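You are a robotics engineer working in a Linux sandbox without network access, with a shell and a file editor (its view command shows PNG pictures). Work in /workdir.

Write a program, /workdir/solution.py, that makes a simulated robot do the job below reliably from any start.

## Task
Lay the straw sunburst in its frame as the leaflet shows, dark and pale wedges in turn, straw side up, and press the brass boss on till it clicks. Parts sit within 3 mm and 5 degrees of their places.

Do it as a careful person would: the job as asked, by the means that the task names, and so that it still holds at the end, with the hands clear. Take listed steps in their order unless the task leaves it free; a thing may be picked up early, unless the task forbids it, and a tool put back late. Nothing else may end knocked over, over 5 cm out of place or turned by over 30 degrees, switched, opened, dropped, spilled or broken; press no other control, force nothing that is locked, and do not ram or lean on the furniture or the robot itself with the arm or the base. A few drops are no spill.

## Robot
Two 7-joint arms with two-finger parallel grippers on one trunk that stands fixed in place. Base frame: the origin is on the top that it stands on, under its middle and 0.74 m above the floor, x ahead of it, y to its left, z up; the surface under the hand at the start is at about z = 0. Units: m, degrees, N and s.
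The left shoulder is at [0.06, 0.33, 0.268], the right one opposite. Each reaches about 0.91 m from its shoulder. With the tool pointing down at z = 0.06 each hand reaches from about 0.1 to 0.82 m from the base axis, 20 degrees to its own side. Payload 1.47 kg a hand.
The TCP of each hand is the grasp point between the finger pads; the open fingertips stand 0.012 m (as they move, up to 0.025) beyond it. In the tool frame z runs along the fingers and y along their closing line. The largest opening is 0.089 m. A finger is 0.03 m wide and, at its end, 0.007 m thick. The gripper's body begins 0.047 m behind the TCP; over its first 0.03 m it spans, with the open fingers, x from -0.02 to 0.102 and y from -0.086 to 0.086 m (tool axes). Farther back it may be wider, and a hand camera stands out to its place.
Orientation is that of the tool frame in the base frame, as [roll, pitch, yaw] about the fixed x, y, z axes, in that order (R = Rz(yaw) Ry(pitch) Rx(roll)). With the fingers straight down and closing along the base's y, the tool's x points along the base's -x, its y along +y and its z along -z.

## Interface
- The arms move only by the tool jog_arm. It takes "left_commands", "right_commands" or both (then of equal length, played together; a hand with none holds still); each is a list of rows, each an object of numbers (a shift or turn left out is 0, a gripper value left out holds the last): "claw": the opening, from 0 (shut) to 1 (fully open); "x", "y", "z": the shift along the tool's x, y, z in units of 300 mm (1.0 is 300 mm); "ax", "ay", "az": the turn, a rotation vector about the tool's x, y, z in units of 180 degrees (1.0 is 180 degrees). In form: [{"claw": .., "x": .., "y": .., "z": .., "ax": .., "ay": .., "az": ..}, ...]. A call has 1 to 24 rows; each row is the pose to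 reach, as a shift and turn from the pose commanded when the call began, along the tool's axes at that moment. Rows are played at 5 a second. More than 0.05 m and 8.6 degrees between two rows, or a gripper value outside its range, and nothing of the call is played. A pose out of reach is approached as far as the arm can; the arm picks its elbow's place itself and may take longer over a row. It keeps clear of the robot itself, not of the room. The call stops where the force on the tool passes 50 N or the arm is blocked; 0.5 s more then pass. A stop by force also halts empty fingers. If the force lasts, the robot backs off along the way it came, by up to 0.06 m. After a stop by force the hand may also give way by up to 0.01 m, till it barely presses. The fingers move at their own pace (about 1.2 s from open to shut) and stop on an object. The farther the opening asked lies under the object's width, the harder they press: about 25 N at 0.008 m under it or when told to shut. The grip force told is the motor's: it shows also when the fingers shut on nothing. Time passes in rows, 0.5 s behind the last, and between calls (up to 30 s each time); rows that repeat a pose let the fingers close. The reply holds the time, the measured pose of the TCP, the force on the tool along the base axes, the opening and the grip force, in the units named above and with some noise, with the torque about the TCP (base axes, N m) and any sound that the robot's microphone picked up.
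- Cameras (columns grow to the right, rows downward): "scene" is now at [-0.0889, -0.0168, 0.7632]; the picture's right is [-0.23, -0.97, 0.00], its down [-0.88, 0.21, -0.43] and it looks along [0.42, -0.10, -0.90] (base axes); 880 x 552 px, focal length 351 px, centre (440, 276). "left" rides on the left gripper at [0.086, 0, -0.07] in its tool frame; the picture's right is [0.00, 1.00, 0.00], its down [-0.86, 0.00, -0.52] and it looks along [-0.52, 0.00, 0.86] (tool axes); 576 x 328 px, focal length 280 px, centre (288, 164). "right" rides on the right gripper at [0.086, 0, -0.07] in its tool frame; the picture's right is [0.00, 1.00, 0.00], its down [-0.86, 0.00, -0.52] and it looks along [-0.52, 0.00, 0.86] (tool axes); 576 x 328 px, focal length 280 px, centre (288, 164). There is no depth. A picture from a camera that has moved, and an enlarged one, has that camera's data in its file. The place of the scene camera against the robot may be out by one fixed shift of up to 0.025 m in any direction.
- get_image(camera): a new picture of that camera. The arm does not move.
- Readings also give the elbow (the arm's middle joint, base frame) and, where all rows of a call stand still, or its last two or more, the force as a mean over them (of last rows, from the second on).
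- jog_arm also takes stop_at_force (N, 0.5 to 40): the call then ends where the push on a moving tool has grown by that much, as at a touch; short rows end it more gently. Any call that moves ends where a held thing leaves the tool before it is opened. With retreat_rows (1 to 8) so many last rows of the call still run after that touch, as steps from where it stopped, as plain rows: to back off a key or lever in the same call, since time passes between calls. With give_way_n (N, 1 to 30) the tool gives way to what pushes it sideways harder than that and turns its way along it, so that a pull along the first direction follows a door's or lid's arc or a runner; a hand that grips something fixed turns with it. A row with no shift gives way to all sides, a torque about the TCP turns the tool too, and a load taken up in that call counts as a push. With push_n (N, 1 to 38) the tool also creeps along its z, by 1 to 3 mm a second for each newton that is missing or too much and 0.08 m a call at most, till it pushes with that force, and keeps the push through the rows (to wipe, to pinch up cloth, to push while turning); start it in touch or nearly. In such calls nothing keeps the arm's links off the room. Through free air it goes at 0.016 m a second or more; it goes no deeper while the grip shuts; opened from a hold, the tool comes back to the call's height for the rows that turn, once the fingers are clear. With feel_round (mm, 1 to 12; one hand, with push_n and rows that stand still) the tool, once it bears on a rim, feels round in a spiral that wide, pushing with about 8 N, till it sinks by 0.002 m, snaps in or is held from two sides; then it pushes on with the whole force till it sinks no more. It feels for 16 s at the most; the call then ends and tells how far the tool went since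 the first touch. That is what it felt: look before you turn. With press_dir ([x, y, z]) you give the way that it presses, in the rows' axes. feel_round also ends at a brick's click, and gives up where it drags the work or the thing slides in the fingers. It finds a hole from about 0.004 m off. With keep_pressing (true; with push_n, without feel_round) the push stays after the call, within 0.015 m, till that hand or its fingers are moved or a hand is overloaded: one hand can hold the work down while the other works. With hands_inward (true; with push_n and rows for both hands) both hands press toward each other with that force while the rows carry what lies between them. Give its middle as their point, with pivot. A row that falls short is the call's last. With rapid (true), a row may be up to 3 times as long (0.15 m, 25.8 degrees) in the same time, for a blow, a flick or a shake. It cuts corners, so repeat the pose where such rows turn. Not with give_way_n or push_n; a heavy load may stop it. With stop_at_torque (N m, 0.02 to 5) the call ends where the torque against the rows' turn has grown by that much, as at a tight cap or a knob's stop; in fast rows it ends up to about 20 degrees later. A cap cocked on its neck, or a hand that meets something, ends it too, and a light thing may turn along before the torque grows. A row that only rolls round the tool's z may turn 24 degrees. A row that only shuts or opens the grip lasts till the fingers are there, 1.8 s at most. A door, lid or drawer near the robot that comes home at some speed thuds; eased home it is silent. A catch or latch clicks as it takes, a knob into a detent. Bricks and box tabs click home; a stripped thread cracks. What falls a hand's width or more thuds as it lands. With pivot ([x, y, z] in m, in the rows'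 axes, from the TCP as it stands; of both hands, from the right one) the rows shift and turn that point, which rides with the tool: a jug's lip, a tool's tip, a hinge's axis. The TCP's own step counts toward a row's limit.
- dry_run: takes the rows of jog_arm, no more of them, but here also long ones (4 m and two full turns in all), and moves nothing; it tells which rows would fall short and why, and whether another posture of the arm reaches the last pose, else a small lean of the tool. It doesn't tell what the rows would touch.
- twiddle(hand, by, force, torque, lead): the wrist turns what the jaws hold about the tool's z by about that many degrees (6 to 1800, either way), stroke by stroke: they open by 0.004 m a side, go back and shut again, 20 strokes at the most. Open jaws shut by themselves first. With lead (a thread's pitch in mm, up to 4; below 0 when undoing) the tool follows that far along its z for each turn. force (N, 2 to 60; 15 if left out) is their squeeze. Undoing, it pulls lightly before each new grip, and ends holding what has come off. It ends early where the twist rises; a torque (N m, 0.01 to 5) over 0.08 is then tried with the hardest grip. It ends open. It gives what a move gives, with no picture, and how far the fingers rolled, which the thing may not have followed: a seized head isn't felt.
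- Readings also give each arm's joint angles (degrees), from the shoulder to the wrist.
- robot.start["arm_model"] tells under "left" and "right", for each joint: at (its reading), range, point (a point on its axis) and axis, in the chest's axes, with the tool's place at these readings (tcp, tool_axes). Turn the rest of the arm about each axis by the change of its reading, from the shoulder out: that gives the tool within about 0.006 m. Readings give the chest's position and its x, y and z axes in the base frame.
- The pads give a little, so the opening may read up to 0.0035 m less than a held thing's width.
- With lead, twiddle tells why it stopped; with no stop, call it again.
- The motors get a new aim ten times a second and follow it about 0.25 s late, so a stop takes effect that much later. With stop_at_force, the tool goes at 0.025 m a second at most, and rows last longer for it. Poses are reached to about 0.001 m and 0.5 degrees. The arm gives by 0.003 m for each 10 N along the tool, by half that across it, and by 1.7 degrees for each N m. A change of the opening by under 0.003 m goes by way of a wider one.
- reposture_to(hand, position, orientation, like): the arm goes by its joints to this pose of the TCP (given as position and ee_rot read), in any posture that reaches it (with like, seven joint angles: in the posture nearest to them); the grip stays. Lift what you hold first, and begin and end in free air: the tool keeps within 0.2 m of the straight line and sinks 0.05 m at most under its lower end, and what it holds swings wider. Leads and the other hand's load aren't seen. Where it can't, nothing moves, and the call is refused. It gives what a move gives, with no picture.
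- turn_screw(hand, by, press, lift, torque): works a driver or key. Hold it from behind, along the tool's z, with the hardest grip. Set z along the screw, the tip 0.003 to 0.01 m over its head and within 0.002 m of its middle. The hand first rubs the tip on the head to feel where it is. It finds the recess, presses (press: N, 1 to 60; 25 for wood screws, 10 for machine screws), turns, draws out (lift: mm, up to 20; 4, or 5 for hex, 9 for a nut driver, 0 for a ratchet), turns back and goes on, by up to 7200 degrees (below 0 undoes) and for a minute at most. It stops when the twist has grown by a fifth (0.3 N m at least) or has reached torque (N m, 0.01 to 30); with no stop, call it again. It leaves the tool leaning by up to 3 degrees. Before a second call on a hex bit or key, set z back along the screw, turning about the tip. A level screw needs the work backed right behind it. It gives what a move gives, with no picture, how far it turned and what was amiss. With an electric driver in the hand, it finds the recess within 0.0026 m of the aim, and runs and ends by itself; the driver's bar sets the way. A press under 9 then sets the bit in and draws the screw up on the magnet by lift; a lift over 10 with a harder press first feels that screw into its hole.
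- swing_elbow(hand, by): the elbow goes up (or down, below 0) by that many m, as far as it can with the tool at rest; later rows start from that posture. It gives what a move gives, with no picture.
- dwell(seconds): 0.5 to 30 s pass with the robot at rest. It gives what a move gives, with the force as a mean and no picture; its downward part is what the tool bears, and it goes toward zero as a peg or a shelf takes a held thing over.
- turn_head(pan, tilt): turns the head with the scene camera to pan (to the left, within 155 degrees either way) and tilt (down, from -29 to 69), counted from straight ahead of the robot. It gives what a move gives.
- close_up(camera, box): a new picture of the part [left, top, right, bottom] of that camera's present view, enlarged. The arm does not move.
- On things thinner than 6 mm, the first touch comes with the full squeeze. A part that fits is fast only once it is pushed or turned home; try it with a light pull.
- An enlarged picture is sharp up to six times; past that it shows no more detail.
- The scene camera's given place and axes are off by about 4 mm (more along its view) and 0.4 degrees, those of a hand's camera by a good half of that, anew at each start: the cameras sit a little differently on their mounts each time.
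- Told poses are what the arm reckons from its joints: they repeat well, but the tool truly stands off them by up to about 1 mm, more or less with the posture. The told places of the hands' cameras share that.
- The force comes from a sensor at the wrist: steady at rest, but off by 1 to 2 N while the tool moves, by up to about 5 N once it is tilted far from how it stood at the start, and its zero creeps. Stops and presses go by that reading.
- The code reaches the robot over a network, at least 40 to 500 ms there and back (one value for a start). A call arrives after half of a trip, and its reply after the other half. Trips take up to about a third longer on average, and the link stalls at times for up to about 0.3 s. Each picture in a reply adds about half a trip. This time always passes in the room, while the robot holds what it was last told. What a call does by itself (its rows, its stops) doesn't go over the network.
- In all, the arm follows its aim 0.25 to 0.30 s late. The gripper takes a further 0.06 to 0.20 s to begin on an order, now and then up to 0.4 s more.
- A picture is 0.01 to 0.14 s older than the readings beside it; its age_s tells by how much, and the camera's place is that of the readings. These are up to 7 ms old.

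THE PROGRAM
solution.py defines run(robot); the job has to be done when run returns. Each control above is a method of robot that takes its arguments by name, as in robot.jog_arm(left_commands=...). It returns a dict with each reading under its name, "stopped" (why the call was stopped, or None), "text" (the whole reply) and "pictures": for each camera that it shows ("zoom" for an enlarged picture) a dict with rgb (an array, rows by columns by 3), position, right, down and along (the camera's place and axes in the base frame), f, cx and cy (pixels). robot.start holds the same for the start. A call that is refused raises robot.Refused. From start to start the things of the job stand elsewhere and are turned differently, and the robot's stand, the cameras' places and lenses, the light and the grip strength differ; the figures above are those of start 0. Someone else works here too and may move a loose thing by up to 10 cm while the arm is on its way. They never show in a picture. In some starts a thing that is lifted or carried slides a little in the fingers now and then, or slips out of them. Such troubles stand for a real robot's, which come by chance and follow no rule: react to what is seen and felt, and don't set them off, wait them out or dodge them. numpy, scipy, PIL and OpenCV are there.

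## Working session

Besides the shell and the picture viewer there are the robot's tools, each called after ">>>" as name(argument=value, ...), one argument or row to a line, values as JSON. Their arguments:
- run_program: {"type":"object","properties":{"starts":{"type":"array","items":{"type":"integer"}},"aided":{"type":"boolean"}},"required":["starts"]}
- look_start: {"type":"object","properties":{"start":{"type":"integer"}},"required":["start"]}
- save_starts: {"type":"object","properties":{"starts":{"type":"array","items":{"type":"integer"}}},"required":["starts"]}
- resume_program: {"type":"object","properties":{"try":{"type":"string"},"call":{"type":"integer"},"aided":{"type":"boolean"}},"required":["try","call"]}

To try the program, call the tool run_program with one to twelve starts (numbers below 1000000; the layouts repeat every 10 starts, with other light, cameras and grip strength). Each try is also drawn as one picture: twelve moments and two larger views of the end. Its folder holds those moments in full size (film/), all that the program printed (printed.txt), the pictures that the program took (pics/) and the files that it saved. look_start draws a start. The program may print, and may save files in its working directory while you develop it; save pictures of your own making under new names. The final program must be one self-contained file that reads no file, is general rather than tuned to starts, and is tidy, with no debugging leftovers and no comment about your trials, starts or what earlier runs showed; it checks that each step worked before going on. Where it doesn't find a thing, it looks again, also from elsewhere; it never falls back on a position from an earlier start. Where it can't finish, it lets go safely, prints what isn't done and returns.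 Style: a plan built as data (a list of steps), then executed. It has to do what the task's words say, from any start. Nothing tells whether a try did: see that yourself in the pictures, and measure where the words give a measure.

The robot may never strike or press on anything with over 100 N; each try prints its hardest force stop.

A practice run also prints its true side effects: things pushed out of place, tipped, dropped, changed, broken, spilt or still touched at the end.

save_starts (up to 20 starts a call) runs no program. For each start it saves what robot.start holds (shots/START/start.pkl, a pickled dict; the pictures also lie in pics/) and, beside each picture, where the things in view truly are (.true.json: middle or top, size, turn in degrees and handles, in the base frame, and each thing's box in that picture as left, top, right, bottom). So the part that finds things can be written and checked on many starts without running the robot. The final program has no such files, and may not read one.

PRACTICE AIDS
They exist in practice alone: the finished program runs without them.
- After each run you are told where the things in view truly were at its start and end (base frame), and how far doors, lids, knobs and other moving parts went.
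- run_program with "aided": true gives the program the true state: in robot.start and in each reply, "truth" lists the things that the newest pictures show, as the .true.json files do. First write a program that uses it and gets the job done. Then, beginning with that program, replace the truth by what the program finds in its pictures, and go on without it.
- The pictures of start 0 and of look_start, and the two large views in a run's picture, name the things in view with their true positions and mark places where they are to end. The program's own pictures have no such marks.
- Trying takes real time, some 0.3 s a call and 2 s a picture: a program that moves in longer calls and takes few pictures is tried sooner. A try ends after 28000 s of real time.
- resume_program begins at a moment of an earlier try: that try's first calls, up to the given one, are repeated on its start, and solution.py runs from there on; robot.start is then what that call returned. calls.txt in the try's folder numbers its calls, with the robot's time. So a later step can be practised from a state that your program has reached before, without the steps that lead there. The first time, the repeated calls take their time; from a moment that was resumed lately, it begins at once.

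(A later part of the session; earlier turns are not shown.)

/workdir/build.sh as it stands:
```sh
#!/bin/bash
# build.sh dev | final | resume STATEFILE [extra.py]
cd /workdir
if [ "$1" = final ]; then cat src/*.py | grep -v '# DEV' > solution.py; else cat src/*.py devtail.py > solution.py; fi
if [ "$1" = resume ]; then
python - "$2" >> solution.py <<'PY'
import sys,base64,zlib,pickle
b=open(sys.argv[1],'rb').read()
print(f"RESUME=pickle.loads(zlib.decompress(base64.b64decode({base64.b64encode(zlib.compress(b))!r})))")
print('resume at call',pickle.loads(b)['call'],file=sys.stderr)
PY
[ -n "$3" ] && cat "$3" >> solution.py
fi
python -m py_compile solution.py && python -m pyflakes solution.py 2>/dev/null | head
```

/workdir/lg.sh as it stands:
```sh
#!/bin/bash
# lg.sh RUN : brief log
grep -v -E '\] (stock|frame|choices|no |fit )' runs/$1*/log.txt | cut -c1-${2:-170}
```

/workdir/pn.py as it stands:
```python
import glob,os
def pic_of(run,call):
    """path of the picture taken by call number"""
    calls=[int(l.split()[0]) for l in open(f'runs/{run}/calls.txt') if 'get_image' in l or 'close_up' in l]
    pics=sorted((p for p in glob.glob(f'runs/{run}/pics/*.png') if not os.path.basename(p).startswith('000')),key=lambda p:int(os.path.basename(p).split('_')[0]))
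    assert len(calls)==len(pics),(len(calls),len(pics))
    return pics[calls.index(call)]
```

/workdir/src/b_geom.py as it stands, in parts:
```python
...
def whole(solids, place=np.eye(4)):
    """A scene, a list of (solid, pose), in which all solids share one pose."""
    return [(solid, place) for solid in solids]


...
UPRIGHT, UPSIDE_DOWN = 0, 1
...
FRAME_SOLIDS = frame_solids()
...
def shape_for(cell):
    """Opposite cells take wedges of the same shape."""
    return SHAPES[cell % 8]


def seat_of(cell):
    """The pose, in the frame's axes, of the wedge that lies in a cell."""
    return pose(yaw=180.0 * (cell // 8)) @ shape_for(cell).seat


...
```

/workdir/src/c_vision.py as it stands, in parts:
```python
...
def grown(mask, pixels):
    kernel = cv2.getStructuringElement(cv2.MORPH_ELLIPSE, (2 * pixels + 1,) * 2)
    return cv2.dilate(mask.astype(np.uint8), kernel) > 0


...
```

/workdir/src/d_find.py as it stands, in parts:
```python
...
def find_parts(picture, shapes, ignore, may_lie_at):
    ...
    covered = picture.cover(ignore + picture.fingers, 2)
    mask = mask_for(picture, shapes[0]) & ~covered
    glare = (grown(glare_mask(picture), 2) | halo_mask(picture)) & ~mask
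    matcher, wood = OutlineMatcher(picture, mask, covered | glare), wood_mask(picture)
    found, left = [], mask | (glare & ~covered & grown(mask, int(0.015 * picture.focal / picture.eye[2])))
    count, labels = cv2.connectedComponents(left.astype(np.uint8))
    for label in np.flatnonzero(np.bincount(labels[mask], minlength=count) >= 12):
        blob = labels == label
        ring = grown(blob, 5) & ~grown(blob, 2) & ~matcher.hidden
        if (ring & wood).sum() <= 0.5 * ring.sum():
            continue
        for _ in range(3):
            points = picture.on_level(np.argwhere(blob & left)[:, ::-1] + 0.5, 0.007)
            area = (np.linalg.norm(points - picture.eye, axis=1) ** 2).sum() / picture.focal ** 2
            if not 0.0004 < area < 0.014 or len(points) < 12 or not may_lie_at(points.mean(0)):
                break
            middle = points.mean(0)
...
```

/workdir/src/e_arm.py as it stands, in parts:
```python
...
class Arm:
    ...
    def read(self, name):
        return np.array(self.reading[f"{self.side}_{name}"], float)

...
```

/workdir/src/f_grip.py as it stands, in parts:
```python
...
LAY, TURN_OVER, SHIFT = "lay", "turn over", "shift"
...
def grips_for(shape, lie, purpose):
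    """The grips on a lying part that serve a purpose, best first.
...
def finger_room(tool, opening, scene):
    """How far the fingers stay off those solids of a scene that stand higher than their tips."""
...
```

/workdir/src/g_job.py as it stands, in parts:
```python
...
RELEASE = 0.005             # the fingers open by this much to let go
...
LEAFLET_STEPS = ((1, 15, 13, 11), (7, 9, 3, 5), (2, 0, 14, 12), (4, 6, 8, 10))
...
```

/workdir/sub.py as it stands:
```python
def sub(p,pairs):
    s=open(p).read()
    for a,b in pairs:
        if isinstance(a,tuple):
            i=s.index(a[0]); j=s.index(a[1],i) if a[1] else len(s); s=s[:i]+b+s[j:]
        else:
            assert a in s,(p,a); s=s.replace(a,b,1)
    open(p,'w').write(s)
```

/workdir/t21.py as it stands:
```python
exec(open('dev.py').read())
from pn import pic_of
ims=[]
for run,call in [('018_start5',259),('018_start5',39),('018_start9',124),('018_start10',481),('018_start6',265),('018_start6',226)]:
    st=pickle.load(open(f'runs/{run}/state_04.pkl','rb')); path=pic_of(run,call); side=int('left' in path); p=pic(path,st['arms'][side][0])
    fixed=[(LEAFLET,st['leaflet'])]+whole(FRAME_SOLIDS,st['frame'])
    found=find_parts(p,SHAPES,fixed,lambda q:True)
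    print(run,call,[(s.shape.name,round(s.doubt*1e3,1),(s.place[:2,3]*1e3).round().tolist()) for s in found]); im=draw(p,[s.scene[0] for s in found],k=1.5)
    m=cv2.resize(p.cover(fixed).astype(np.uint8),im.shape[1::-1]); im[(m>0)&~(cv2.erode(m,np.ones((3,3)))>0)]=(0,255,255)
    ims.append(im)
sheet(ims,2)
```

View /workdir/tmp/a.png

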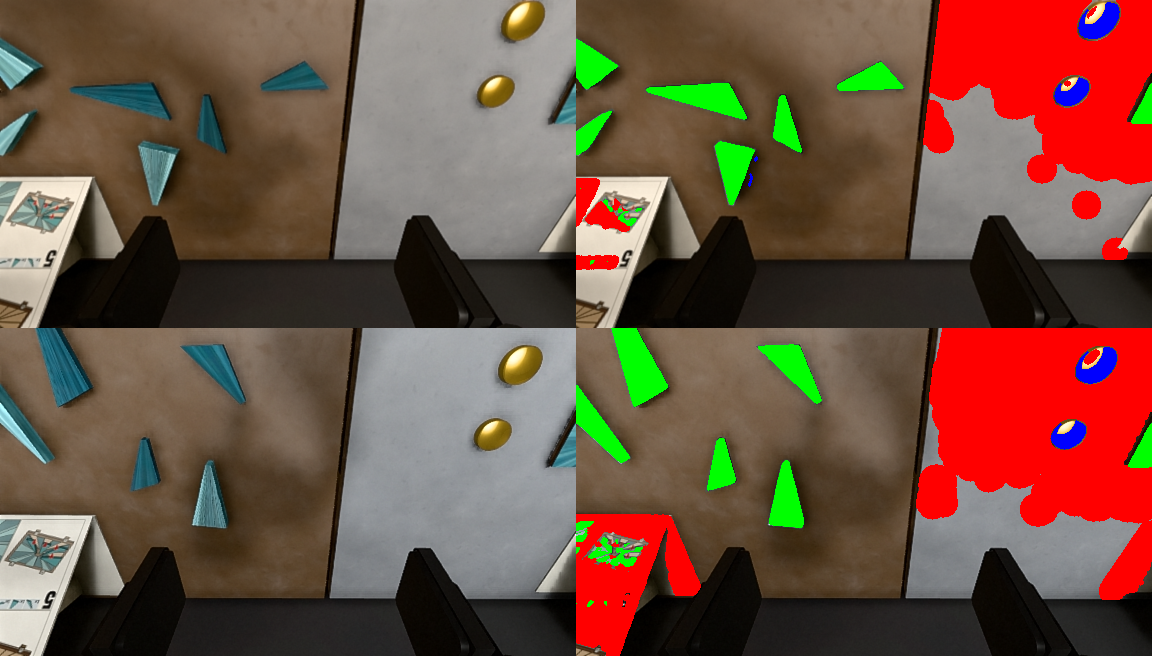

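```bash
cd /workdir && export OMP_NUM_THREADS=1 && cat > tmp/e.py <<'EOF'
from sub import sub
sub('src/d_find.py',[('''& ~grown(blob, 2) & ~matcher.hidden''','''& ~grown(blob, 2) & ~covered''')])
EOF
PYTHONPATH=. python tmp/e.py ; python t21.py; python t2.py > tmp/t2_new.txt; diff <(cut -d' ' -f1,2,4- tmp/t2_after.txt) <(cut -d' ' -f1,2,4- tmp/t2_new.txt)
```

```text
018_start5 259 [('dark wedge 3', np.float64(1.8), [338.0, 207.0]), ('pale wedge 2', np.float64(3.5), [249.0, 312.0])]
018_start5 39 [('pale wedge 6', np.float64(2.4), [512.0, -464.0]), ('dark wedge 3', np.float64(1.0), [463.0, -372.0]), ('dark wedge 7', np.float64(4.2), [440.0, -576.0])]
018_start9 124 [('pale wedge 6', np.float64(4.8), [445.0, 64.0]), ('dark wedge 3', np.float64(1.8), [356.0, 200.0]), ('dark wedge 7', np.float64(3.1), [289.0, 307.0]), ('dark wedge 7', np.float64(3.9), [330.0, -17.0]), ('pale wedge 0', np.float64(4.7), [232.0, -31.0])]
018_start10 481 [('pale wedge 0', np.float64(5.4), [386.0, 81.0]), ('pale wedge 2', np.float64(3.4), [223.0, 38.0])]
018_start6 265 [('pale wedge 6', np.float64(1.5), [421.0, -14.0]), ('dark wedge 3', np.float64(1.7), [475.0, -349.0]), ('pale wedge 6', np.float64(5.1), [387.0, -471.0]), ('pale wedge 0', np.float64(2.8), [218.0, -185.0]), ('pale wedge 0', np.float64(4.4), [349.0, -614.0]), ('pale wedge 0', np.float64(5.0), [176.0, -458.0])]
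018_start6 226 [('dark wedge 5', np.float64(3.9), [546.0, -673.0]), ('pale wedge 2', np.float64(1.2), [516.0, -533.0]), ('pale wedge 4', np.float64(1.1), [334.0, -612.0]), ('pale wedge 6', np.float64(1.1), [378.0, -472.0]), ('dark wedge 7', np.float64(3.4), [483.0, -338.0]), ('pale wedge 0', np.float64(1.9), [179.0, -460.0])]
1c1
< 0 scene good [1.4 1.7 1.7 2.  2.1 2.2 2.2 2.5 2.5 2.6 2.6 2.8 3.  4.4] bad [] boss [(2.1, [0.44, -0.0])]
---
> 0 scene good [1.4 1.7 1.7 2.  2.1 2.2 2.2 2.5 2.5 2.6 2.6 2.8 3.  4.4] bad [(5.2, [0.21, -0.43])] boss [(2.1, [0.44, -0.0])]
5c5
< 1 left good [1.1 1.2 1.5 1.6 3.5 3.7] bad [(5.2, [0.43, 0.79])] boss []
---
> 1 left good [1.1 1.2 1.5 1.6 3.5 3.7] bad [] boss []
13c13
< 4 scene good [1.1 1.4 1.5 1.7 1.9 2.  2.  2.1 2.2 2.2 2.2 2.4 3.1 3.9] bad [] boss [(1.9, [0.52, -0.15]), (6.1, [0.38, 0.72])]
---
> 4 scene good [1.1 1.4 1.5 1.7 1.9 2.  2.  2.1 2.2 2.2 2.2 2.4 3.1 3.9] bad [] boss [(1.9, [0.52, -0.15])]
19,20c19,20
< 6 scene good [1.2 1.4 1.5 1.6 1.6 1.7 1.9 1.9 1.9 2.  2.  2.2 2.4] bad [(2.5, [0.56, -0.68])] boss [(2.0, [0.49, -0.18])]
< 6 left good [0.9 1.  1.2 2.9 3.7] bad [(5.1, [0.48, 0.73])] boss []
---
> 6 scene good [1.2 1.4 1.5 1.6 1.7 1.9 1.9 1.9 1.9 2.  2.  2.2 2.4] bad [(2.5, [0.56, -0.68])] boss [(2.0, [0.49, -0.18])]
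> 6 left good [0.9 1.  1.2 2.9 3.7] bad [] boss []
28c28
< 9 scene good [1.9 1.9 2.4 2.5 2.5 2.6 2.8 2.8 2.9 3.7 4.1 4.4] bad [(2.5, [0.44, -0.36])] boss [(2.1, [0.55, 0.07])]
---
> 9 scene good [1.9 1.9 2.4 2.5 2.5 2.6 2.8 2.8 2.9 3.7 4.  4.4] bad [(2.5, [0.44, -0.36])] boss [(2.1, [0.55, 0.07])]
```

View /workdir/tmp/a.png

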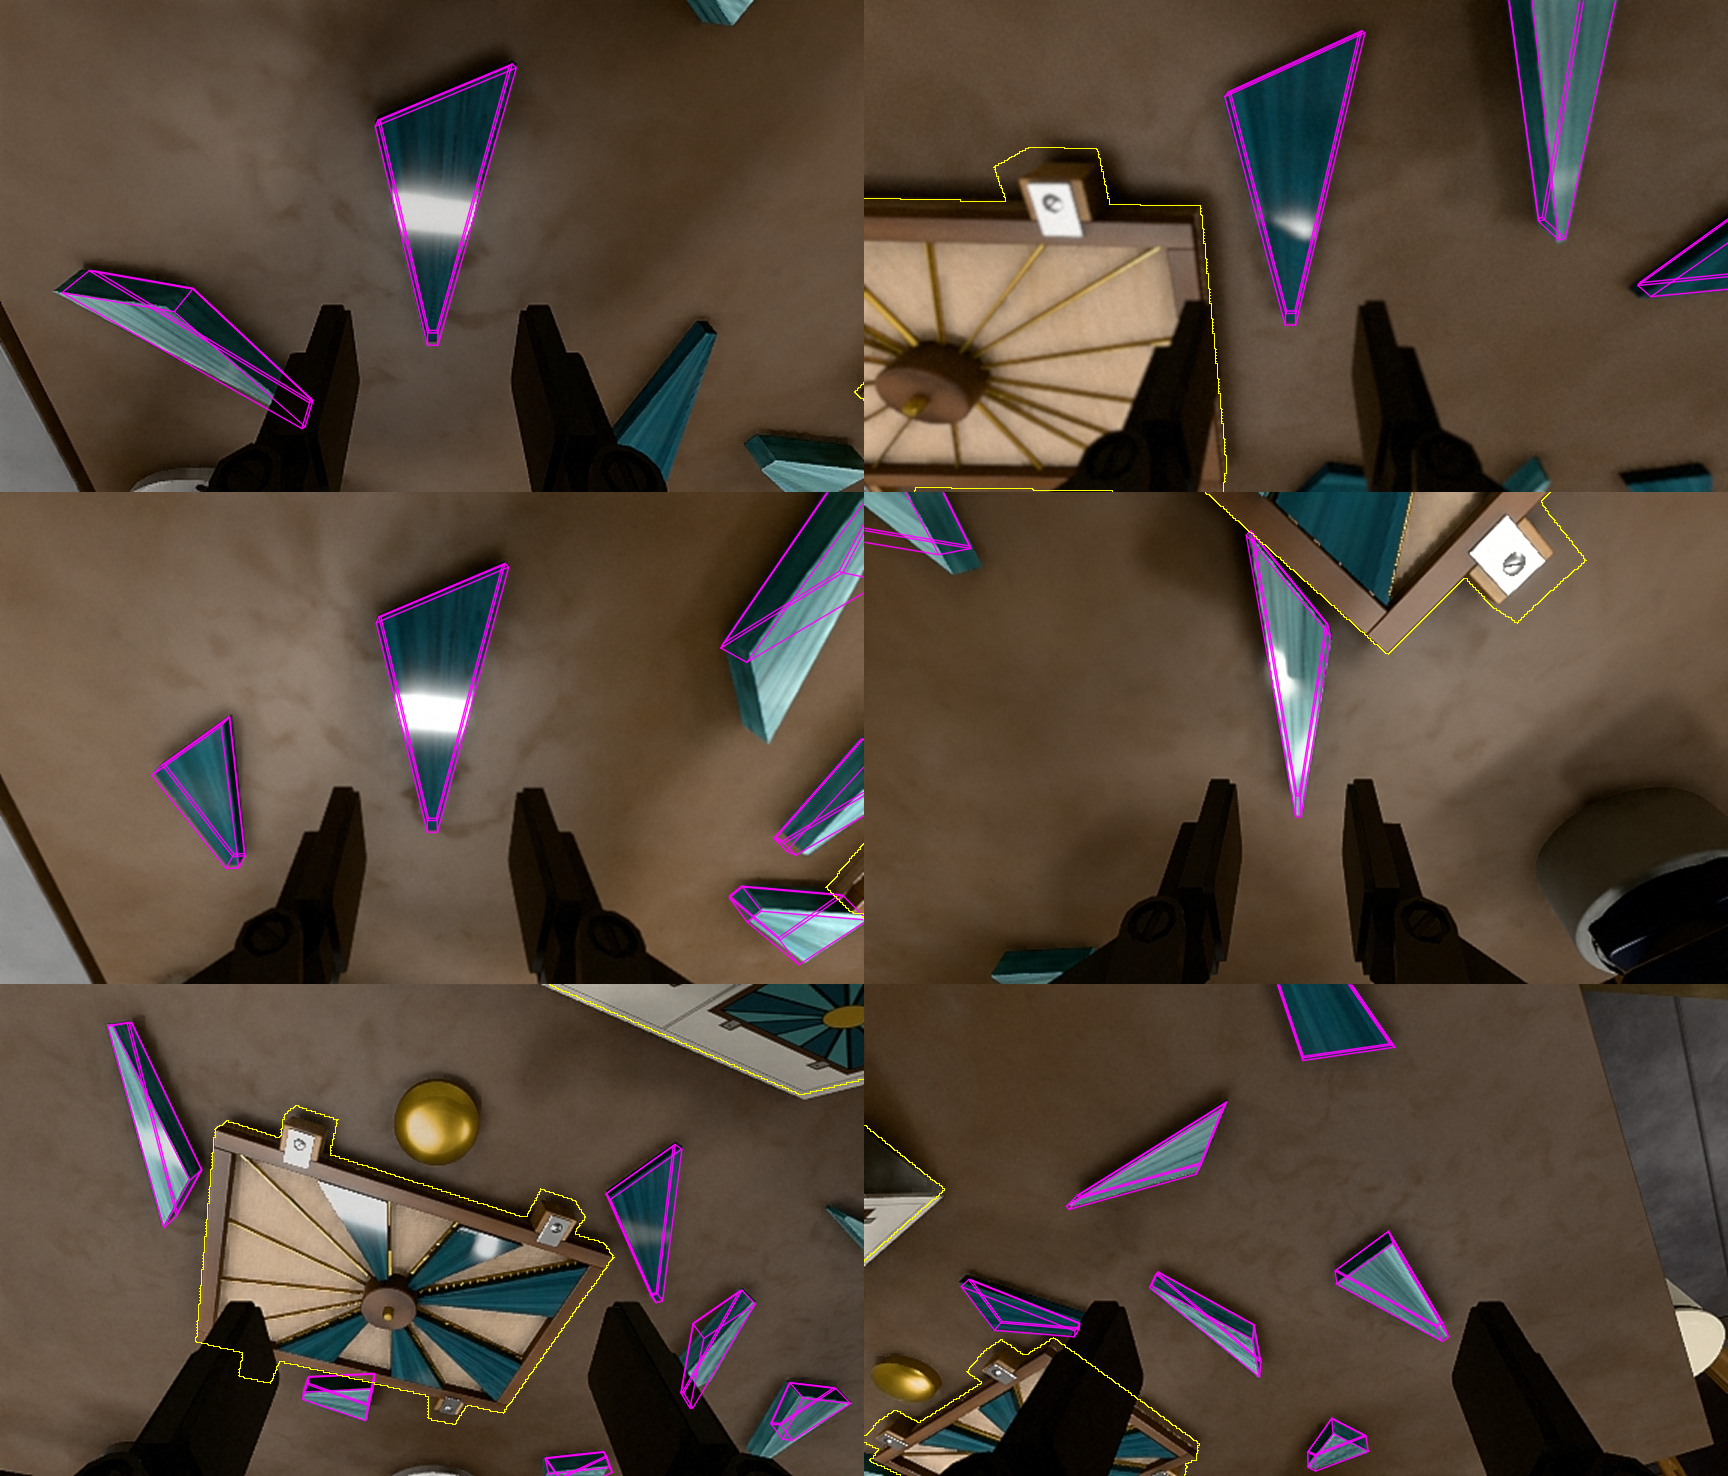

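```bash
cd /workdir && export OMP_NUM_THREADS=1 && cat > t24.py <<'EOF'
exec(open('dev.py').read())
laid={}
for cells in LEAFLET_STEPS:
  for cell in cells:
    sh=shape_for(cell); panel=whole(FRAME_SOLIDS)+[(shape_for(c).solid,p) for c,p in laid.items()]
    out=[]
    for g in grips_for(sh,UPRIGHT,LAY):
        r=finger_room(seat_of(cell)@g.tool,g.span+RELEASE,panel)
        out.append((round(g.cost,1),g.attitude[0],round(min(r*1e3,9),1)))
    print(cell,[(float(a),b,float(c)) for a,b,c in out if b==0])
    print('   ',[(float(a),b,float(c)) for a,b,c in out if b==180])
    laid[cell]=seat_of(cell)
EOF
python t24.py; ./build.sh resume runs/018_start8/state_10.pkl
```

```text
1 [(0.0, 0, 9.0), (0.5, 0, 9.0), (0.5, 0, 5.1), (1.0, 0, 9.0), (1.0, 0, 3.4), (1.5, 0, 9.0), (1.5, 0, 0.9), (2.0, 0, 5.7), (2.5, 0, 1.8), (3.0, 0, -1.9)]
    [(1.5, 180, 9.0), (2.0, 180, 9.0), (2.0, 180, 5.1), (2.5, 180, 9.0), (2.5, 180, 3.4), (3.0, 180, 9.0), (3.0, 180, 0.9), (3.5, 180, 5.7), (4.0, 180, 1.8), (4.5, 180, -1.9)]
15 [(0.0, 0, 9.0), (0.5, 0, 6.8), (0.5, 0, 5.1), (1.0, 0, 4.5), (1.0, 0, 3.4), (1.5, 0, 2.2), (1.5, 0, 0.9), (2.0, 0, 2.1), (2.5, 0, 1.8), (3.0, 0, -1.9)]
    [(1.5, 180, 9.0), (2.0, 180, 6.8), (2.0, 180, 5.1), (2.5, 180, 4.5), (2.5, 180, 3.4), (3.0, 180, 2.2), (3.0, 180, 0.9), (3.5, 180, 2.1), (4.0, 180, 1.8), (4.5, 180, -1.9)]
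13 [(0.0, 0, 2.4), (0.5, 0, 2.4), (0.5, 0, 2.4), (1.0, 0, 2.3), (1.0, 0, 2.5), (1.5, 0, 2.3), (1.5, 0, 2.5), (2.0, 0, 2.2), (2.0, 0, 3.5), (2.5, 0, 4.6), (2.5, 0, 1.0), (3.0, 0, 0.1)]
    [(1.5, 180, 2.4), (2.0, 180, 2.4), (2.0, 180, 2.4), (2.5, 180, 2.3), (2.5, 180, 2.5), (3.0, 180, 2.3), (3.0, 180, 2.5), (3.5, 180, 2.2), (3.5, 180, 3.5), (4.0, 180, 4.6), (4.0, 180, 1.0), (4.5, 180, 0.1)]
11 [(0.0, 0, 9.0), (0.5, 0, 9.0), (0.5, 0, 9.0), (1.0, 0, 9.0), (1.0, 0, 9.0), (1.5, 0, 8.0), (1.5, 0, 9.0), (2.0, 0, 6.2), (2.0, 0, 7.5), (2.5, 0, 5.4), (2.5, 0, 4.6), (3.0, 0, 2.9)]
    [(1.5, 180, 9.0), (2.0, 180, 9.0), (2.0, 180, 9.0), (2.5, 180, 9.0), (2.5, 180, 9.0), (3.0, 180, 8.0), (3.0, 180, 9.0), (3.5, 180, 6.2), (3.5, 180, 7.5), (4.0, 180, 5.4), (4.0, 180, 4.6), (4.5, 180, 2.9)]
7 [(0.0, 0, 9.0), (0.5, 0, 9.0), (0.5, 0, 5.1), (1.0, 0, 9.0), (1.0, 0, 3.4), (1.5, 0, 9.0), (1.5, 0, 0.9), (2.0, 0, 5.7), (2.5, 0, 1.8), (3.0, 0, -1.9)]
    [(1.5, 180, 9.0), (2.0, 180, 9.0), (2.0, 180, 5.1), (2.5, 180, 9.0), (2.5, 180, 3.4), (3.0, 180, 9.0), (3.0, 180, 0.9), (3.5, 180, 5.7), (4.0, 180, 1.8), (4.5, 180, -1.9)]
9 [(0.0, 0, -1.7), (0.5, 0, -2.8), (0.5, 0, -0.8), (1.0, 0, -3.7), (1.0, 0, 0.3), (1.5, 0, -4.7), (1.5, 0, 0.9), (2.0, 0, -4.5), (2.5, 0, -4.0), (3.0, 0, -3.7)]
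    [(1.5, 180, -1.7), (2.0, 180, -2.8), (2.0, 180, -0.8), (2.5, 180, -3.7), (2.5, 180, 0.3), (3.0, 180, -4.7), (3.0, 180, 0.9), (3.5, 180, -4.5), (4.0, 180, -4.0), (4.5, 180, -3.7)]
3 [(0.0, 0, 2.4), (0.5, 0, 2.4), (0.5, 0, 2.4), (1.0, 0, 2.3), (1.0, 0, 2.5), (1.5, 0, 2.3), (1.5, 0, 2.5), (2.0, 0, 2.2), (2.0, 0, 3.5), (2.5, 0, 4.6), (2.5, 0, 1.0), (3.0, 0, 0.1)]
    [(1.5, 180, 2.4), (2.0, 180, 2.4), (2.0, 180, 2.4), (2.5, 180, 2.3), (2.5, 180, 2.5), (3.0, 180, 2.3), (3.0, 180, 2.5), (3.5, 180, 2.2), (3.5, 180, 3.5), (4.0, 180, 4.6), (4.0, 180, 1.0), (4.5, 180, 0.1)]
5 [(0.0, 0, 2.4), (0.5, 0, 2.4), (0.5, 0, 2.4), (1.0, 0, 2.3), (1.0, 0, 2.5), (1.5, 0, 2.3), (1.5, 0, 2.5), (2.0, 0, 2.2), (2.0, 0, 3.5), (2.5, 0, 4.6), (2.5, 0, 1.0), (3.0, 0, 0.1)]
    [(1.5, 180, 2.4), (2.0, 180, 2.4), (2.0, 180, 2.4), (2.5, 180, 2.3), (2.5, 180, 2.5), (3.0, 180, 2.3), (3.0, 180, 2.5), (3.5, 180, 2.2), (3.5, 180, 3.5), (4.0, 180, 4.6), (4.0, 180, 1.0), (4.5, 180, 0.1)]
2 [(0.0, 0, 9.0), (0.5, 0, 9.0), (0.5, 0, 9.0), (1.0, 0, 9.0), (1.0, 0, 9.0), (1.5, 0, 9.0), (1.5, 0, 6.7), (2.0, 0, 9.0), (2.0, 0, 4.5), (2.5, 0, 9.0), (3.0, 0, 9.0)]
    [(1.5, 180, 9.0), (2.0, 180, 9.0), (2.0, 180, 9.0), (2.5, 180, 9.0), (2.5, 180, 9.0), (3.0, 180, 9.0), (3.0, 180, 6.7), (3.5, 180, 9.0), (3.5, 180, 4.5), (4.0, 180, 9.0), (4.5, 180, 9.0)]
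0 [(0.0, 0, 1.4), (0.5, 0, 0.6), (0.5, 0, 1.5), (1.0, 0, -1.2), (1.0, 0, 1.5), (1.5, 0, -1.3), (1.5, 0, 2.4), (2.0, 0, -1.2), (2.0, 0, 4.2), (2.5, 0, 6.0), (2.5, 0, -4.6), (3.0, 0, -7.4)]
    [(1.5, 180, 1.4), (2.0, 180, 0.6), (2.0, 180, 1.5), (2.5, 180, -1.2), (2.5, 180, 1.5), (3.0, 180, -1.3), (3.0, 180, 2.4), (3.5, 180, -1.2), (3.5, 180, 4.2), (4.0, 180, 6.0), (4.0, 180, -4.6), (4.5, 180, -7.4)]
14 [(0.0, 0, 9.0), (0.5, 0, 9.0), (0.5, 0, 9.0), (1.0, 0, 9.0), (1.0, 0, 9.0), (1.5, 0, 7.6), (1.5, 0, 6.7), (2.0, 0, 5.9), (2.0, 0, 4.5), (2.5, 0, 4.1), (3.0, 0, 2.4)]
    [(1.5, 180, 9.0), (2.0, 180, 9.0), (2.0, 180, 9.0), (2.5, 180, 9.0), (2.5, 180, 9.0), (3.0, 180, 7.6), (3.0, 180, 6.7), (3.5, 180, 5.9), (3.5, 180, 4.5), (4.0, 180, 4.1), (4.5, 180, 2.4)]
12 [(0.0, 0, 5.0), (0.5, 0, 3.5), (0.5, 0, 6.4), (1.0, 0, 2.1), (1.0, 0, 7.9), (1.5, 0, 1.3), (1.5, 0, 9.0), (2.0, 0, 1.3), (2.0, 0, 9.0), (2.5, 0, 9.0), (2.5, 0, 1.3), (3.0, 0, 1.2)]
    [(1.5, 180, 5.0), (2.0, 180, 3.5), (2.0, 180, 6.4), (2.5, 180, 2.1), (2.5, 180, 7.9), (3.0, 180, 1.3), (3.0, 180, 9.0), (3.5, 180, 1.3), (3.5, 180, 9.0), (4.0, 180, 9.0), (4.0, 180, 1.3), (4.5, 180, 1.2)]
4 [(0.0, 0, 5.0), (0.5, 0, 3.5), (0.5, 0, 6.4), (1.0, 0, 2.1), (1.0, 0, 7.9), (1.5, 0, 1.3), (1.5, 0, 9.0), (2.0, 0, 1.3), (2.0, 0, 9.0), (2.5, 0, 9.0), (2.5, 0, 1.3), (3.0, 0, 1.2)]
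    [(1.5, 180, 5.0), (2.0, 180, 3.5), (2.0, 180, 6.4), (2.5, 180, 2.1), (2.5, 180, 7.9), (3.0, 180, 1.3), (3.0, 180, 9.0), (3.5, 180, 1.3), (3.5, 180, 9.0), (4.0, 180, 9.0), (4.0, 180, 1.3), (4.5, 180, 1.2)]
6 [(0.0, 0, 7.3), (0.5, 0, 5.9), (0.5, 0, 8.7), (1.0, 0, 4.4), (1.0, 0, 9.0), (1.5, 0, 3.0), (1.5, 0, 6.7), (2.0, 0, 1.6), (2.0, 0, 4.5), (2.5, 0, 1.0), (3.0, 0, 1.0)]
    [(1.5, 180, 7.3), (2.0, 180, 5.9), (2.0, 180, 8.7), (2.5, 180, 4.4), (2.5, 180, 9.0), (3.0, 180, 3.0), (3.0, 180, 6.7), (3.5, 180, 1.6), (3.5, 180, 4.5), (4.0, 180, 1.0), (4.5, 180, 1.0)]
8 [(0.0, 0, 1.4), (0.5, 0, 0.6), (0.5, 0, 1.5), (1.0, 0, -1.2), (1.0, 0, 1.5), (1.5, 0, -1.3), (1.5, 0, 2.4), (2.0, 0, -1.2), (2.0, 0, 4.2), (2.5, 0, 6.0), (2.5, 0, -4.6), (3.0, 0, -7.4)]
    [(1.5, 180, 1.4), (2.0, 180, 0.6), (2.0, 180, 1.5), (2.5, 180, -1.2), (2.5, 180, 1.5), (3.0, 180, -1.3), (3.0, 180, 2.4), (3.5, 180, -1.2), (3.5, 180, 4.2), (4.0, 180, 6.0), (4.0, 180, -4.6), (4.5, 180, -7.4)]
10 [(0.0, 0, 7.3), (0.5, 0, 5.9), (0.5, 0, 8.7), (1.0, 0, 4.4), (1.0, 0, 9.0), (1.5, 0, 3.0), (1.5, 0, 6.7), (2.0, 0, 1.6), (2.0, 0, 4.5), (2.5, 0, 1.0), (3.0, 0, 1.0)]
    [(1.5, 180, 7.3), (2.0, 180, 5.9), (2.0, 180, 8.7), (2.5, 180, 4.4), (2.5, 180, 9.0), (3.0, 180, 3.0), (3.0, 180, 6.7), (3.5, 180, 1.6), (3.5, 180, 4.5), (4.0, 180, 1.0), (4.5, 180, 1.0)]resume at call 304
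```

>>> resume_program(
  try="018_start8",
  call=304,
  aided=true,
)

```text
start 8: the program ran to its end; ended at 1179 s after 462 calls; force stops 0; side effects: none; picture: runs/021_start8/film.png
truly, at the start (base frame, m): thick pale wedge middle [0.28, -0.408, 0.009], turned 178.0 degrees; thin dark wedge middle [0.446, -0.484, 0.005], turned -177.0 degrees; thick pale wedge middle [0.192, -0.114, 0.009], turned -96.0 degrees; thick pale wedge middle [0.345, 0.061, 0.009], turned -173.0 degrees; thin dark wedge middle [0.534, 0.022, 0.005], turned -75.0 degrees; thick pale wedge middle [0.545, -0.376, 0.009], turned -66.0 degrees; thin dark wedge middle [0.366, -0.312, 0.005], turned -18.0 degrees; thick pale wedge middle [0.489, 0.233, 0.009], turned -85.0 degrees; thin dark wedge middle [0.193, 0.097, 0.005], turned -90.0 degrees; thick pale wedge middle [0.295, -0.531, 0.009], turned -23.0 degrees; thin dark wedge middle [0.445, 0.068, 0.005], turned 121.0 degrees; thick pale wedge middle [0.53, -0.575, 0.009], turned -139.0 degrees; thin dark wedge middle [0.11, -0.177, 0.005], turned 63.0 degrees; thick pale wedge middle [0.243, 0.238, 0.009], turned -33.0 degrees; brass boss middle [0.49, -0.209, 0.009], turned 59.0 degrees; sunburst leaflet middle [0.679, -0.076, 0.133], turned -90.0 degrees
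truly, at the end (base frame, m): thin dark wedge middle [0.315, -0.219, 0.014], turned -113.0 degrees; thick pale wedge middle [0.35, -0.216, 0.018], turned -90.0 degrees; thin dark wedge middle [0.385, -0.219, 0.014], turned -67.0 degrees; thick pale wedge middle [0.296, -0.073, 0.018], turned 130.0 degrees; thin dark wedge middle [0.406, -0.175, 0.014], turned -30.0 degrees; thick pale wedge middle [0.297, -0.14, 0.018], turned 180.0 degrees; thin dark wedge middle [0.294, -0.175, 0.014], turned -150.0 degrees; thick pale wedge middle [0.404, -0.073, 0.018], turned 50.0 degrees; thin dark wedge middle [0.385, -0.061, 0.014], turned 67.0 degrees; thick pale wedge middle [0.35, -0.065, 0.018], turned 90.0 degrees; thin dark wedge middle [0.315, -0.061, 0.014], turned 113.0 degrees; thick pale wedge middle [0.404, -0.207, 0.018], turned -50.0 degrees; thin dark wedge middle [0.293, -0.104, 0.014], turned 150.0 degrees; thick pale wedge middle [0.403, -0.14, 0.018], turned 0.0 degrees; thin dark wedge middle [0.407, -0.105, 0.014], turned 30.0 degrees; thick pale wedge middle [0.296, -0.208, 0.018], turned -130.0 degrees
The wedge for cell 3: the right arm stopped short (stopped in row 3 (right hand): the force on the tool changed by as much as was asked; the commanded pose now lies on the row's line, as far along as the tool got).
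The wedge for cell 4: it has left the fingers.
The wedge for cell 8: the right arm stopped short (stopped in row 7 (right hand): the held thing left the tool; the commanded pose is now the measured one).
The wedge for cell 10: the right arm stopped short (stopped in row 8 (right hand): the held thing left the tool; the commanded pose is now the measured one).
The sunburst is laid and the boss has clicked home.
```

```bash
cd /workdir && ./lg.sh 021_start8 220 | head -60
```

```text
[500s #305 w741] ===== 3
[500s #305 w741] part dark wedge 3 [ 377.5  -315.      0.      0.      0.    -18.25] 2.0
[507s #309 w767] drag [ 377.24 -314.95   10.  ] [  2.76 -25.05   0.  ] 7 0 0
[524s #315 w784] TROUBLE the right arm stopped short (stopped in row 3 (right hand): the force on the tool changed by as much as was asked; the commanded pose now lies on the row's line, as far along as the tool got)
[536s #325 w805] case 1 dark wedge 3
[536s #325 w809] traced [2.15 2.15 2.14 2.13] [2.07 2.07 2.07 2.07 2.07] [0.99 0.99 0.99 0.99 0.99] 449 lie 0 tilt 0.0 [ 378.06 -318.08   -0.  ] -18.3
[536s #325 w809] off seat 3 [325.19 148.39   9.  ]
[536s #325 w809] part dark wedge 3 [ 378.06 -318.08   -0.     -0.     -0.    -18.3 ] 1.0
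[536s #326 w822] drag [ 378.06 -318.08   10.  ] [  1.94 -21.92   0.  ] 6 0 0
[558s #332 w844] dragged -0.46 [-1.4  2.9  8.4]
[559s #333 w847] part dark wedge 3 [ 380.  -340.     0.     0.     0.   -18.3] 3.0
[559s #334 w848] chosen lay 0.0 (0, 0) grip [-15.    -1.27 -29.  ] open 12.0 twist 17.54
[561s #337 w853] chosen lay 0.0 (0, 0) grip [-15.    -1.27 -29.  ] open 12.0 twist 19.33
[570s #343 w867] gripped 32.77 33.2 [-0.24 -0.07 -0.5  -0.4   0.2   0.  ] [-16.2  -4.9  16.6 162.5   2.6  22.1  17.8]
[575s #346 w880] held 0.81 149 [ 4.91  0.03 -0.01 -0.01  0.04  0.39] tilt 0.16 op 30.8
[581s #351 w895] held 0.83 133 [ 0.28 -0.21  0.01 -0.    0.04 -0.16] tilt 0.12 op 30.8
[588s #355 w908] down 0.88 -0.3 [ 0.66 -0.05 -3.87  0.25  0.    0.02] [ 10.2  11.3  28.  141.  -10.9  29.2 -19.7]
[593s #359 w916] seated 3 0.99 133 [-0.69 -0.11 -0.    0.   -0.    0.23]
[593s #359 w916] off seat 3 [0.79 0.41 0.  ]
[593s #359 w916] ===== 5
[593s #359 w916] part dark wedge 5 [193.17  86.63   0.     0.     0.   -89.25] 1.82
[593s #360 w917] chosen lay 1.49 (0, 0) grip [-15.     1.27 -29.  ] open 12.0 twist 162.29
[598s #363 w927] chosen lay 1.52 (0, 0) grip [-15.     1.27 -29.  ] open 12.0 twist 162.87
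[608s #369 w940] gripped 32.77 33.2 [ 0.51 -0.35 -0.4   0.   -0.1   0.27] [ 44.   19.1  28.1 132.7 -17.3  31.3 175.5]
[616s #373 w958] held 0.93 174 [-0.8  -0.15  0.07 -0.    0.03  0.22] tilt 0.17 op 33.2
[622s #378 w970] held 0.85 166 [-0.14 -0.23  0.04 -0.01  0.04  0.  ] tilt 0.31 op 33.2
[629s #382 w981] down 0.28 -0.3 [ 0.18 -0.41 -3.28 -0.09 -0.16 -0.12] [ 15.3   4.5  30.  149.4  -5.7  26.9 -62.1]
[634s #386 w989] seated 5 1.0 126 [-0.48  0.19 -0.   -0.   -0.    0.1 ]
[634s #386 w989] off seat 5 [0.53 0.28 0.  ]
[634s #386 w989] ===== 2
[634s #386 w989] part pale wedge 2 [ 547.75 -382.      0.      0.      0.    -66.75] 1.12
[634s #387 w990] chosen lay 0.0 (0, 0) grip [-15.     1.5  -36.49] open 12.0 twist 62.13
[642s #391 w1004] chosen lay 0.0 (0, 0) grip [-15.     1.5  -36.49] open 12.0 twist 61.83
[652s #397 w1016] gripped 20.19 20.4 [-0.4   0.11 -0.31  0.    0.1  -0.33] [-12.3  20.3   7.7 126.   -5.   33.9  65.2]
[657s #400 w1028] held 0.96 152 [ 0.05 -0.92  0.    0.01 -0.02  0.05] tilt 0.21 op 20.4
[662s #404 w1039] held 0.97 170 [-0.33  0.19 -0.02 -0.01 -0.02 -0.  ] tilt 0.11 op 20.4
[669s #408 w1052] down 1.05 -0.3 [ 0.08  0.3  -4.05 -0.11  0.05  0.02] [  4.5  11.9  31.  138.9 -11.9  31.3  -4.9]
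[674s #412 w1061] seated 2 0.92 66 [-0.6   0.08  0.   -0.   -0.    0.13]
[674s #412 w1061] off seat 2 [0.64 0.21 0.  ]
[674s #412 w1061] ===== 0
[674s #412 w1061] part pale wedge 0 [ 526.57 -578.68    0.     -0.     -0.   -139.  ] 0.65
[674s #413 w1063] chosen lay 0.58 (0, 0) grip [-15.     0.   -35.95] open 12.0 twist 112.44
[682s #417 w1075] chosen lay 0.58 (0, 0) grip [-15.     0.   -35.95] open 12.0 twist 112.43
[691s #423 w1088] gripped 33.54 33.5 [ 0.01  0.27 -0.25 -0.   -0.    0.47] [-25.2  27.9  -1.5 113.6   1.1  38.5 112.1]
[697s #426 w1102] held 0.95 132 [ 0.78 -0.    0.02  0.   -0.   -0.15] tilt 0.45 op 33.5
[703s #431 w1115] held 0.96 152 [-0.05 -0.14  0.02  0.01  0.   -0.  ] tilt 0.43 op 33.5
[710s #435 w1129] down 0.67 -0.3 [-0.11 -0.09 -3.67  0.07  0.09 -0.04] [  1.6   5.3  27.5 146.8  -5.1  28.6  33.6]
[714s #439 w1139] seated 0 1.0 40 [-0.36 -0.17  0.    0.   -0.    0.3 ]
[714s #439 w1139] off seat 0 [0.49 0.36 0.  ]
[714s #439 w1139] ===== 14
[714s #439 w1139] part pale wedge 6 [ 301.13 -532.59    0.      0.      0.    -23.25] 1.07
[714s #440 w1140] chosen lay 0.0 (0, 0) grip [-15.    -1.5  -36.49] open 12.0 twist -17.35
[719s #443 w1146] chosen lay 0.0 (0, 0) grip [-15.    -1.5  -36.49] open 12.0 twist -17.24
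[729s #449 w1158] gripped 20.19 20.4 [-0.62 -0.59  0.09  0.2   0.3  -0.04] [-28.   -7.6 -13.6 163.7  -3.9  23.5 -14.6]
[734s #452 w1169] held 0.93 137 [-0.02  0.32  0.01 -0.03  0.03 -0.05] tilt 0.17 op 20.4
[739s #457 w1182] held 0.99 170 [ 0.07 -0.03 -0.   -0.02  0.02  0.02] tilt 0.21 op 20.4
[746s #461 w1195] down 0.65 -0.3 [ 0.02  0.23 -3.65 -0.02  0.13  0.21] [ -7.4   1.8  28.3 150.8  -1.9  27.7  72.3]
[752s #465 w1206] seated 14 0.91 53 [-0.48 -0.38  0.    0.   -0.   -0.17]
[752s #465 w1206] off seat 14 [0.53 0.55 0.  ]
[752s #465 w1206] ===== 12
```

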